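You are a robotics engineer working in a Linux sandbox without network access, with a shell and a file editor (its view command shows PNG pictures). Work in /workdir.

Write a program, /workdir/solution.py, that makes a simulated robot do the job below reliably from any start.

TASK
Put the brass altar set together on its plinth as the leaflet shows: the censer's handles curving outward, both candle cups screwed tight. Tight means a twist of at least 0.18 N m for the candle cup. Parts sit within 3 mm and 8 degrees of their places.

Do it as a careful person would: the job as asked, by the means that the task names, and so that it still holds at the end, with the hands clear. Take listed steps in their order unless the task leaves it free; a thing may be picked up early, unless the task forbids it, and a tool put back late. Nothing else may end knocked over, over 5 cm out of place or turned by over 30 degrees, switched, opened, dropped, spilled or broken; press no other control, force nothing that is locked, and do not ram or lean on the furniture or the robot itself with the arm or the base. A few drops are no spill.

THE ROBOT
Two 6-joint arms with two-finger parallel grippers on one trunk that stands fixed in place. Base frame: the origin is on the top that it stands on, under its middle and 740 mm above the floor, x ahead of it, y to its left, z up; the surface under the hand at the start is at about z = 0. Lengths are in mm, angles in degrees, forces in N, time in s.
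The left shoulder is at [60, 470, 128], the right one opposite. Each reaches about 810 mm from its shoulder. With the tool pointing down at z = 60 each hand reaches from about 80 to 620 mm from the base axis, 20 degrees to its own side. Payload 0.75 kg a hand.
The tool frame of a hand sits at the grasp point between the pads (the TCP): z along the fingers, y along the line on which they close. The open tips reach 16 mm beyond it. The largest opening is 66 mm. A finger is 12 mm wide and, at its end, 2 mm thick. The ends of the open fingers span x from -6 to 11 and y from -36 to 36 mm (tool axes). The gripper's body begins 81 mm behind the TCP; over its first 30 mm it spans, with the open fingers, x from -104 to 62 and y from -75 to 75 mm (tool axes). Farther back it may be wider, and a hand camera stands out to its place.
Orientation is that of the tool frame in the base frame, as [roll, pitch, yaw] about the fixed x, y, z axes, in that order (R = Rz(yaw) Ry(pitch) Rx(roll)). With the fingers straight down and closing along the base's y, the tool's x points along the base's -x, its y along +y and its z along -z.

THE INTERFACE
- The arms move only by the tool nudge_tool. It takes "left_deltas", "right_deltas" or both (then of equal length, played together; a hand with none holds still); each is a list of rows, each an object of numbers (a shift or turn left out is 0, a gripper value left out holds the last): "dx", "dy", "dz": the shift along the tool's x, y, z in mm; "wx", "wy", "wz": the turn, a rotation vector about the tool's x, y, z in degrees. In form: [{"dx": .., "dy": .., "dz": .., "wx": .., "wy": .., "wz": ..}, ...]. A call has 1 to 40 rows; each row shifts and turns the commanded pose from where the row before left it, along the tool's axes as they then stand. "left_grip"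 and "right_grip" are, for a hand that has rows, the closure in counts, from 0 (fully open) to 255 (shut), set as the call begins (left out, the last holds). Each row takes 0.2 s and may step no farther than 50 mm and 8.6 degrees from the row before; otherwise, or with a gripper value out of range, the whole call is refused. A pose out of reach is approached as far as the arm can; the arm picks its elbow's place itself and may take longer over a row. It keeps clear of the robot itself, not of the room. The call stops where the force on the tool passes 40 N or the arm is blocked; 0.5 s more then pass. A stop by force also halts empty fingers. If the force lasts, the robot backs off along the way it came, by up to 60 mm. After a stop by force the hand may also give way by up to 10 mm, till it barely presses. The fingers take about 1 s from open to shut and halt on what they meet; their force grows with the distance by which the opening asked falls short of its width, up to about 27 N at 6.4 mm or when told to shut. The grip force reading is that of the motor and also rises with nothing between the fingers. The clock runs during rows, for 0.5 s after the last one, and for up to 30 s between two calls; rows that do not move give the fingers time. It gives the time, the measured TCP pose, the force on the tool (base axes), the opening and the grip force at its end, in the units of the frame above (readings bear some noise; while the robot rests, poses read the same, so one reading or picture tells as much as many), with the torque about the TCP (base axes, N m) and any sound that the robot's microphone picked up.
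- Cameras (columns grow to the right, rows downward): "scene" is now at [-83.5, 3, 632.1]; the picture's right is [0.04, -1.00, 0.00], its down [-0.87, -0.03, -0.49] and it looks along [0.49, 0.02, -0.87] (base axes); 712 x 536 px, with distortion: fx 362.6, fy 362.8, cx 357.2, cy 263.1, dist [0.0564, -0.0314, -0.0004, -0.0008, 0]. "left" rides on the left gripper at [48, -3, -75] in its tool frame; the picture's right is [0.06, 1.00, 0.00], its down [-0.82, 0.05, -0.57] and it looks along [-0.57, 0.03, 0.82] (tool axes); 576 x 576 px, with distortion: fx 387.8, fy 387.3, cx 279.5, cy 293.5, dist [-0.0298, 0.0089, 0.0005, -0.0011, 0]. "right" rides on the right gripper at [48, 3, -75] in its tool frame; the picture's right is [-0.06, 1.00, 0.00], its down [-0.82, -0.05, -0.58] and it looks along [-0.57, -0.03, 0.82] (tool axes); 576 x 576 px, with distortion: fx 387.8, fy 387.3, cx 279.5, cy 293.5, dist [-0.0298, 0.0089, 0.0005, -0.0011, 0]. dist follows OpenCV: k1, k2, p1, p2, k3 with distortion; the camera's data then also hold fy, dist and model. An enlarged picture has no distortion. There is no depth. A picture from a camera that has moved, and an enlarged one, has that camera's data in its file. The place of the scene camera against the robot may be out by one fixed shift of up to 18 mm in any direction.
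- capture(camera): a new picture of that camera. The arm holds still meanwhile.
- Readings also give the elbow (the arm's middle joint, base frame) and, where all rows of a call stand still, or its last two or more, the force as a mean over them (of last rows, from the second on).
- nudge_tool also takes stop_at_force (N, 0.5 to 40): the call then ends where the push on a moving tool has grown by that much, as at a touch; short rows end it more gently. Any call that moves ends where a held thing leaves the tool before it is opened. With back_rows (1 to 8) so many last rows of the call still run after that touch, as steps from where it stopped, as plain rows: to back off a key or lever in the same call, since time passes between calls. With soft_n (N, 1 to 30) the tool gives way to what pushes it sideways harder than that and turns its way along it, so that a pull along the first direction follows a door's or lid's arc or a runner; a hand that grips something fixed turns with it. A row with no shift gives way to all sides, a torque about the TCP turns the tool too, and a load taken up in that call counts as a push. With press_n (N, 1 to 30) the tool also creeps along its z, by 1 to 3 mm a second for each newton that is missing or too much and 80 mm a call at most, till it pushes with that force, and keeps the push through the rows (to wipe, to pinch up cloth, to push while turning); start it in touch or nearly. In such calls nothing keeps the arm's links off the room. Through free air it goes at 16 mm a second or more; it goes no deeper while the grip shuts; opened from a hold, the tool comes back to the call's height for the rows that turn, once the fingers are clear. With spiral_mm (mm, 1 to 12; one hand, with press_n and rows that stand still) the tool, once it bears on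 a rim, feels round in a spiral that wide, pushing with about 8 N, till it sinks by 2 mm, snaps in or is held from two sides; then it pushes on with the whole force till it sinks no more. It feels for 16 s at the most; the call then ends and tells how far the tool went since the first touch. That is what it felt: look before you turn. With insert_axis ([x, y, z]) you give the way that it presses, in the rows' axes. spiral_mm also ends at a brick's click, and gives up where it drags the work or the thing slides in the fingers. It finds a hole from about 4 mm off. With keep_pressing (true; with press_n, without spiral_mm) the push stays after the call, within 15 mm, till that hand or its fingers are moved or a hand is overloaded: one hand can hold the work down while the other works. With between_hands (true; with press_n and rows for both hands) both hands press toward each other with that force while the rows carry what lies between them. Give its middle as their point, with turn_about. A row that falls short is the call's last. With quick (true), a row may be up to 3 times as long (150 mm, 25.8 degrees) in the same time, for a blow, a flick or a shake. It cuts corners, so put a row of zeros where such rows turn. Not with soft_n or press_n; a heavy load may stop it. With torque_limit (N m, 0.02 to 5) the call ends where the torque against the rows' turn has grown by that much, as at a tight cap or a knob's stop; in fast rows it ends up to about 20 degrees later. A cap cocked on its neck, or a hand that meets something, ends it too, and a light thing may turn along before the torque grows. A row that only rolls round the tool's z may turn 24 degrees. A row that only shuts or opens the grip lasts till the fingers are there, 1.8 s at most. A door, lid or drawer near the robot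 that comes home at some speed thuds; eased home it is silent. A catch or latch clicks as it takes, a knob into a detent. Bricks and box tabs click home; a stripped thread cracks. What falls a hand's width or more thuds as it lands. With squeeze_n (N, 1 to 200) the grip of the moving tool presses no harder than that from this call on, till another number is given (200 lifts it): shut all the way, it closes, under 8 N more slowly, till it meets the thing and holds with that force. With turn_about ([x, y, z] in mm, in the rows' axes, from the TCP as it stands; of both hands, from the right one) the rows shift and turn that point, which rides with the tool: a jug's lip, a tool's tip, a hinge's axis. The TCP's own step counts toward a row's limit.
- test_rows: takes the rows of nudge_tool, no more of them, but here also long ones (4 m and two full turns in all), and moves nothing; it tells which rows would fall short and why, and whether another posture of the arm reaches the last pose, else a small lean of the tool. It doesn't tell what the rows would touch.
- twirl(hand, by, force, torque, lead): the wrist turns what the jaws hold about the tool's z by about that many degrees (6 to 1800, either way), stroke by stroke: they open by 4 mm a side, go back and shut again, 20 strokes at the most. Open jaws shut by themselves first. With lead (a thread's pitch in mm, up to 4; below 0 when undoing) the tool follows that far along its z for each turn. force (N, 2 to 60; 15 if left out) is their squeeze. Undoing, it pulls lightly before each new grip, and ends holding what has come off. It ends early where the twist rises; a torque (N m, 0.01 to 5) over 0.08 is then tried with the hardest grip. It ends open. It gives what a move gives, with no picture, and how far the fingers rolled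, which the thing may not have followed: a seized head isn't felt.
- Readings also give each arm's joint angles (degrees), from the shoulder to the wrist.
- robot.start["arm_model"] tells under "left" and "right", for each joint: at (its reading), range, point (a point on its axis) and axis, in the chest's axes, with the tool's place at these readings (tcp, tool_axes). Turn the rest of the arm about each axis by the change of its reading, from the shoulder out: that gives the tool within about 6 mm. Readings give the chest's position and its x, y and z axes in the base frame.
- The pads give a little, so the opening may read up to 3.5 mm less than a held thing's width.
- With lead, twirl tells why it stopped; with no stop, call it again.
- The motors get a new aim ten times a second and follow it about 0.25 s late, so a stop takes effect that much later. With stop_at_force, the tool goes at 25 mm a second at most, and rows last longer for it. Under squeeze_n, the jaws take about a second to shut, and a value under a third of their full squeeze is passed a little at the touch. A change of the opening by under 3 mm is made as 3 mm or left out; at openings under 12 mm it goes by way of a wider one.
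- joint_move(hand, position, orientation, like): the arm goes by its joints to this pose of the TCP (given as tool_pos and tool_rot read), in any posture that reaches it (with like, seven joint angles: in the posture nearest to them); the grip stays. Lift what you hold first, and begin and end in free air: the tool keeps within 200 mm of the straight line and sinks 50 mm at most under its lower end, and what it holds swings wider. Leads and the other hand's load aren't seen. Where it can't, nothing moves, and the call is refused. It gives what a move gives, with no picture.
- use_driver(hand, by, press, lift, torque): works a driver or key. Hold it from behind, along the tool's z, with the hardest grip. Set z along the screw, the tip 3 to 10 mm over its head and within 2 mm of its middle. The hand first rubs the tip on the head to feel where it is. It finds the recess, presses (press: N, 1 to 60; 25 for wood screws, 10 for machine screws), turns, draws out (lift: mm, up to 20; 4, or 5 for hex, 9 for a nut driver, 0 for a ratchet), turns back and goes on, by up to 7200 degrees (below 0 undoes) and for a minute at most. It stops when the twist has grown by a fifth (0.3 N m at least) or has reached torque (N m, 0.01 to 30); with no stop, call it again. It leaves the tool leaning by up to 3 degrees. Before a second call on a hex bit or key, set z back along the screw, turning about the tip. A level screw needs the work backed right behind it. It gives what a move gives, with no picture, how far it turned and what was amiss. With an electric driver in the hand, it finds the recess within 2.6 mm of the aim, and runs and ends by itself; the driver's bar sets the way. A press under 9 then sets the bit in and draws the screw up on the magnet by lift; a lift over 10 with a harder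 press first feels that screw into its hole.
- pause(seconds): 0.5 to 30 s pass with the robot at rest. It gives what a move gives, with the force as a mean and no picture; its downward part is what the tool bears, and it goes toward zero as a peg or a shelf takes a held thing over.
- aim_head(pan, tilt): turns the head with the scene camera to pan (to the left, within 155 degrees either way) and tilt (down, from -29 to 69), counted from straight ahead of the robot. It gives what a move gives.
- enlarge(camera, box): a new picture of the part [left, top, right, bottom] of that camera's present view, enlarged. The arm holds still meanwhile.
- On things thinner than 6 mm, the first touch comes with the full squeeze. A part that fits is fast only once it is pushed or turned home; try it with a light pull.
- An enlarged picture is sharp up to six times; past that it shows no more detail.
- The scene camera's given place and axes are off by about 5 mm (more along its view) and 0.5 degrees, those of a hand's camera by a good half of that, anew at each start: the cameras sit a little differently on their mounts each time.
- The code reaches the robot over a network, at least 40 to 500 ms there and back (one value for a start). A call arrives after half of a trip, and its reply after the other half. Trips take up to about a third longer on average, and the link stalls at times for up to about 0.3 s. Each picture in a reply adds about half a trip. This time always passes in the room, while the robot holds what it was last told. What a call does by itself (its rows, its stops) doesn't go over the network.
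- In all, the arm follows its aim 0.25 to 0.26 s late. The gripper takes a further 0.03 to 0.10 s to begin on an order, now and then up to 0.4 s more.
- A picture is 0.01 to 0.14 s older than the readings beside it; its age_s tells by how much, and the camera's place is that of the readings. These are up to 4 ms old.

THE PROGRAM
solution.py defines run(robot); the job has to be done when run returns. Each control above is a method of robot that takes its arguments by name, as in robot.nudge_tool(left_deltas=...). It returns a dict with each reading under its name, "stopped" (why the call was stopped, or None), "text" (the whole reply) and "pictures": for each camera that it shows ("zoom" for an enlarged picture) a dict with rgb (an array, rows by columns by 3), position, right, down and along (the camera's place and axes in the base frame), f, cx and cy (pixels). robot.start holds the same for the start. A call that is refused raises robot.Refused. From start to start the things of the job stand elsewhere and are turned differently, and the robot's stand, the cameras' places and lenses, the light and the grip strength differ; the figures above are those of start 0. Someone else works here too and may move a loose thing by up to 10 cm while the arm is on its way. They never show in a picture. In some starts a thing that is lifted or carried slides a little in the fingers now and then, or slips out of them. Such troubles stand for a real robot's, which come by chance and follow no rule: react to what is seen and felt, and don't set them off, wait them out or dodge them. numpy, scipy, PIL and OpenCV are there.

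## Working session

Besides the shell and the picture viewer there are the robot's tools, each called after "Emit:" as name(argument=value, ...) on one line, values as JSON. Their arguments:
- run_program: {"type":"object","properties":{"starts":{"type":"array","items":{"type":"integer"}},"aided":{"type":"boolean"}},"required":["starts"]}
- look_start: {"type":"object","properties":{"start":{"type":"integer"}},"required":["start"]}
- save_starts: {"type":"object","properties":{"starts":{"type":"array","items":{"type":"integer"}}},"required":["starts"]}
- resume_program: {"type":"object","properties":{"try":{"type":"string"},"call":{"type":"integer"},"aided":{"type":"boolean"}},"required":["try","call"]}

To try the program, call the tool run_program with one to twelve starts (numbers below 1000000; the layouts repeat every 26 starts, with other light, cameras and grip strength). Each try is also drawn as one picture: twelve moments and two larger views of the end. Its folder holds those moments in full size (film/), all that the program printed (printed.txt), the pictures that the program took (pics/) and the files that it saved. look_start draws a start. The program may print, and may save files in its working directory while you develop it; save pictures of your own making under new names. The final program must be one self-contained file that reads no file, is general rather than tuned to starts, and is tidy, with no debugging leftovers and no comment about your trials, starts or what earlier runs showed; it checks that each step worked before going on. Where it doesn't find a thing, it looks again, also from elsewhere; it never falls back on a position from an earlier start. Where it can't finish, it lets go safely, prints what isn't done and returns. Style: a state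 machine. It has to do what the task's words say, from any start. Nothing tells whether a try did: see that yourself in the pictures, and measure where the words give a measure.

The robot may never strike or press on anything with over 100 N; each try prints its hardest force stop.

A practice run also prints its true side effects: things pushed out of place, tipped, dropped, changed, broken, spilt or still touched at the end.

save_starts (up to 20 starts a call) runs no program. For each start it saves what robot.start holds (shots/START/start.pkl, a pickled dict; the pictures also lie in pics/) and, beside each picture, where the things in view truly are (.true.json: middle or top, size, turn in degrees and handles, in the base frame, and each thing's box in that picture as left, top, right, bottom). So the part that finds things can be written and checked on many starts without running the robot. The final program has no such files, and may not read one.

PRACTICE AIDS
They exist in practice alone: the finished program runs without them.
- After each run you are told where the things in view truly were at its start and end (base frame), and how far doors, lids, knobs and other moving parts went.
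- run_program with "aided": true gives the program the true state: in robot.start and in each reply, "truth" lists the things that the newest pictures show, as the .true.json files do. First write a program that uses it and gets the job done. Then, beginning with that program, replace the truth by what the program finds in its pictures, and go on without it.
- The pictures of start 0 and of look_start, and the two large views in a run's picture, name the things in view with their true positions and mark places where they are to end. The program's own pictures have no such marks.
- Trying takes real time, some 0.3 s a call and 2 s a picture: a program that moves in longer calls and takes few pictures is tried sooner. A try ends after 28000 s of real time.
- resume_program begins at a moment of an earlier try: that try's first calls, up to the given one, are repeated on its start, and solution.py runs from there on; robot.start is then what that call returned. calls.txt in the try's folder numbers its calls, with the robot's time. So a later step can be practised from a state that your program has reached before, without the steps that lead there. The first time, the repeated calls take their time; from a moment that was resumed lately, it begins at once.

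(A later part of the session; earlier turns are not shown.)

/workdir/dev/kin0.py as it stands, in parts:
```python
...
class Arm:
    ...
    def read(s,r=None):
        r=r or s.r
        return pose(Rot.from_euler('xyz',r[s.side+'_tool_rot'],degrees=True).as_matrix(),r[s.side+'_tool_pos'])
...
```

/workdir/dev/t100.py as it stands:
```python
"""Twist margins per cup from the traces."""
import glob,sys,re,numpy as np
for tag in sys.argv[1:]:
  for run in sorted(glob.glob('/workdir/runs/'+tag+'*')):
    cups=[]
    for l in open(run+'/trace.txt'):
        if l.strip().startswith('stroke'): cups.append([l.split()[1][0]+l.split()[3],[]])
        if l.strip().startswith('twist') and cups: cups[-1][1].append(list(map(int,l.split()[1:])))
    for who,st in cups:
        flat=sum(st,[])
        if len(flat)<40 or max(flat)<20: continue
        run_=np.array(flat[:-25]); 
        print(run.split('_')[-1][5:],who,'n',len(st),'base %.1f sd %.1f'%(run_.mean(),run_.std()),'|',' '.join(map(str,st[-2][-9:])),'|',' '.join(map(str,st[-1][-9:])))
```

View /workdir/runs/035_start180/film.png

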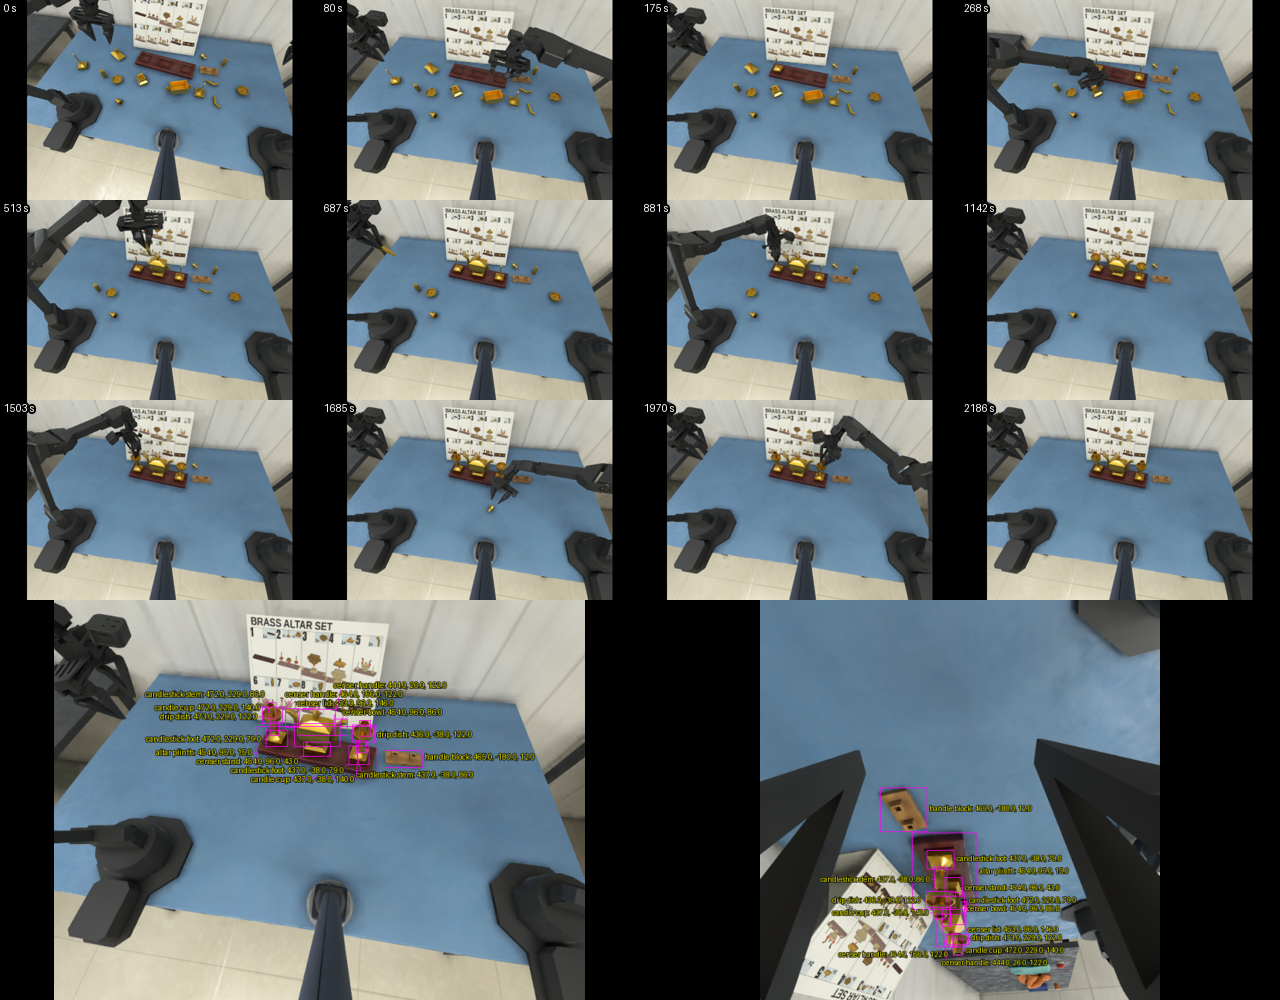

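View /tmp/x.png

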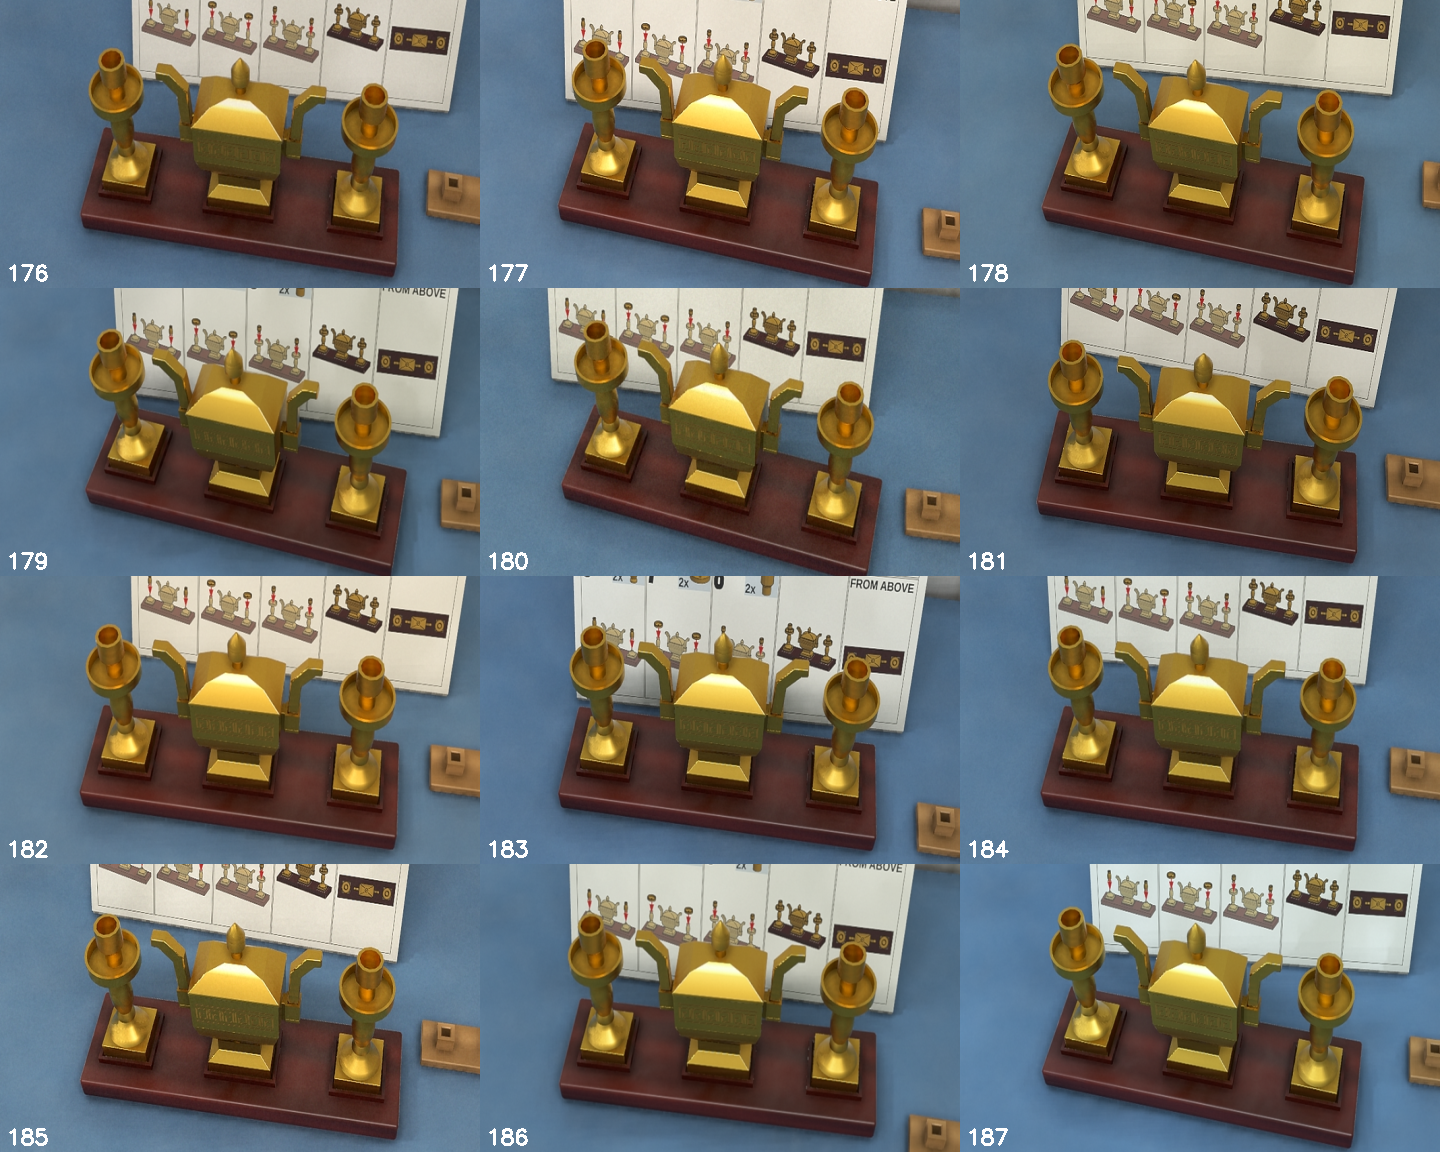

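```bash
cd /workdir; grep -n "#" solution.py | grep -v "# ---" | cut -c1-175; grep -niE "start [0-9]|trial|run [0-9]|debug|truth|todo" solution.py; python -c "import ast;ast.parse(open('solution.py').read());print('parses')"; cd dev; python t100.py 034 | awk '{print}' | cut -c1-110 | head -30
```

```text
221:# Sections of a finger, with y counted from its pad, and the boxes of the hand, as (z, x, x, y, y).
273:# Where and along which line the fingers close, on what width, at what cost, and how far their tips pass the point.
394:# A place takes one part of a kind. Its seat is given in the frame of the place that bears it
395:# (None for the plinth), and the part enters it from above over the given depth.
412:# A cup's seat is where its thread begins; screwed tight, it sits this much lower.
717:# The mix of the logarithms of red, green and blue by which a material stands out from the others.
720:# Rounded, varnished edges mirror the table, which blurs the outline by so many millimetres.
722:# Brass that is seen at a flat angle mirrors the table. Below the first angle it looks dull, below the second like the table.
805:    # The edge lies where the colour changes fastest; a parabola gives the fraction of a pixel.
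813:    # Neighbouring points share their errors, so the outline and the inner edges count as a limited number of them.
838:        # A correction that is very large or fits poorly may be a mistake, so later pictures are left free to undo it.
940:# How far things may be from where they are read: the joints, the shoulder's place and tilt, two lengths, the tool.
1553:# The robot itself keeps a hand this far from its arm's base and from the camera's pole.
1650:# A hand that leans farther than this hides the seat from the other cameras.
1652:# An arm that is stretched farther than this cannot lift a heavy part without passing the force limit.
1654:# Handles and cups are light enough to be turned into line by pads that close on them askew.
1908:# The pads square a part up, but it can slide and swing between them.
1911:# The twist, in N m, by which a tight cup resists more than one that still runs on its thread.
parses
166 l0 n 7 base 6.3 sd 2.8 | 9 3 5 5 14 18 24 24 29 | 13 9 4 27 33
166 r20 n 12 base 4.4 sd 4.6 | 27 36 | 15 39
167 r0 n 8 base 5.8 sd 2.1 | 24 24 22 17 13 4 29 29 35 | 42
167 l0 n 8 base 6.4 sd 2.9 | 31 38 | 14 31 43
168 l0 n 8 base 5.6 sd 2.3 | 23 22 30 | 4 11 22 32
168 r20 n 15 base 5.5 sd 6.6 | 28 18 23 7 -6 21 | 21 18 12 9 8 20 32 35
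169 l10 n 10 base 4.3 sd 2.7 | 31 | 36
169 l0 n 8 base 6.0 sd 2.7 | 21 23 22 31 | 28 23 32
170 r20 n 12 base 4.1 sd 5.6 | 10 15 9 6 4 10 | 19 20 14 9 5 7 28 23 27
170 l0 n 10 base 5.6 sd 2.7 | 20 36 | 36
171 l0 n 8 base 5.3 sd 2.9 | 8 7 22 28 28 | 22 13 15 14 36
171 r10 n 11 base 5.2 sd 2.6 | 5 3 5 10 3 3 8 16 32 | 21 29 35
172 r0 n 7 base 5.3 sd 2.2 | 1 7 5 11 17 21 19 29 25 | 5 3 18 37
172 l0 n 8 base 5.3 sd 2.4 | 16 11 9 -4 28 | 29 26 19
173 r20 n 14 base 3.5 sd 4.4 | 15 12 22 26 38 | 18 16 4 13 34
173 l0 n 8 base 5.0 sd 2.7 | 7 16 18 13 13 22 20 32 | 23 27 24
174 r10 n 9 base 4.0 sd 3.1 | 8 2 9 15 17 17 22 28 31 | 10 7 3 40
174 l0 n 7 base 4.9 sd 2.7 | 4 3 7 8 0 7 20 28 27 | 29 34
175 l0 n 9 base 6.1 sd 2.3 | 16 15 8 5 31 | 23 19 15 10 1 36
175 r0 n 7 base 5.3 sd 2.0 | 3 9 4 4 7 10 24 23 24 | 5 -1 8 29 31
189 l0 n 8 base 3.8 sd 3.5 | 24 31 | 14 29 36
189 l0 n 8 base 5.5 sd 2.8 | 23 29 28 | 27 29 26
190 r20 n 14 base 4.2 sd 4.4 | 27 22 24 | 15 1 18 29 32
190 l0 n 8 base 5.4 sd 2.3 | 18 22 23 24 30 | 15 15 14 11 31 39
```

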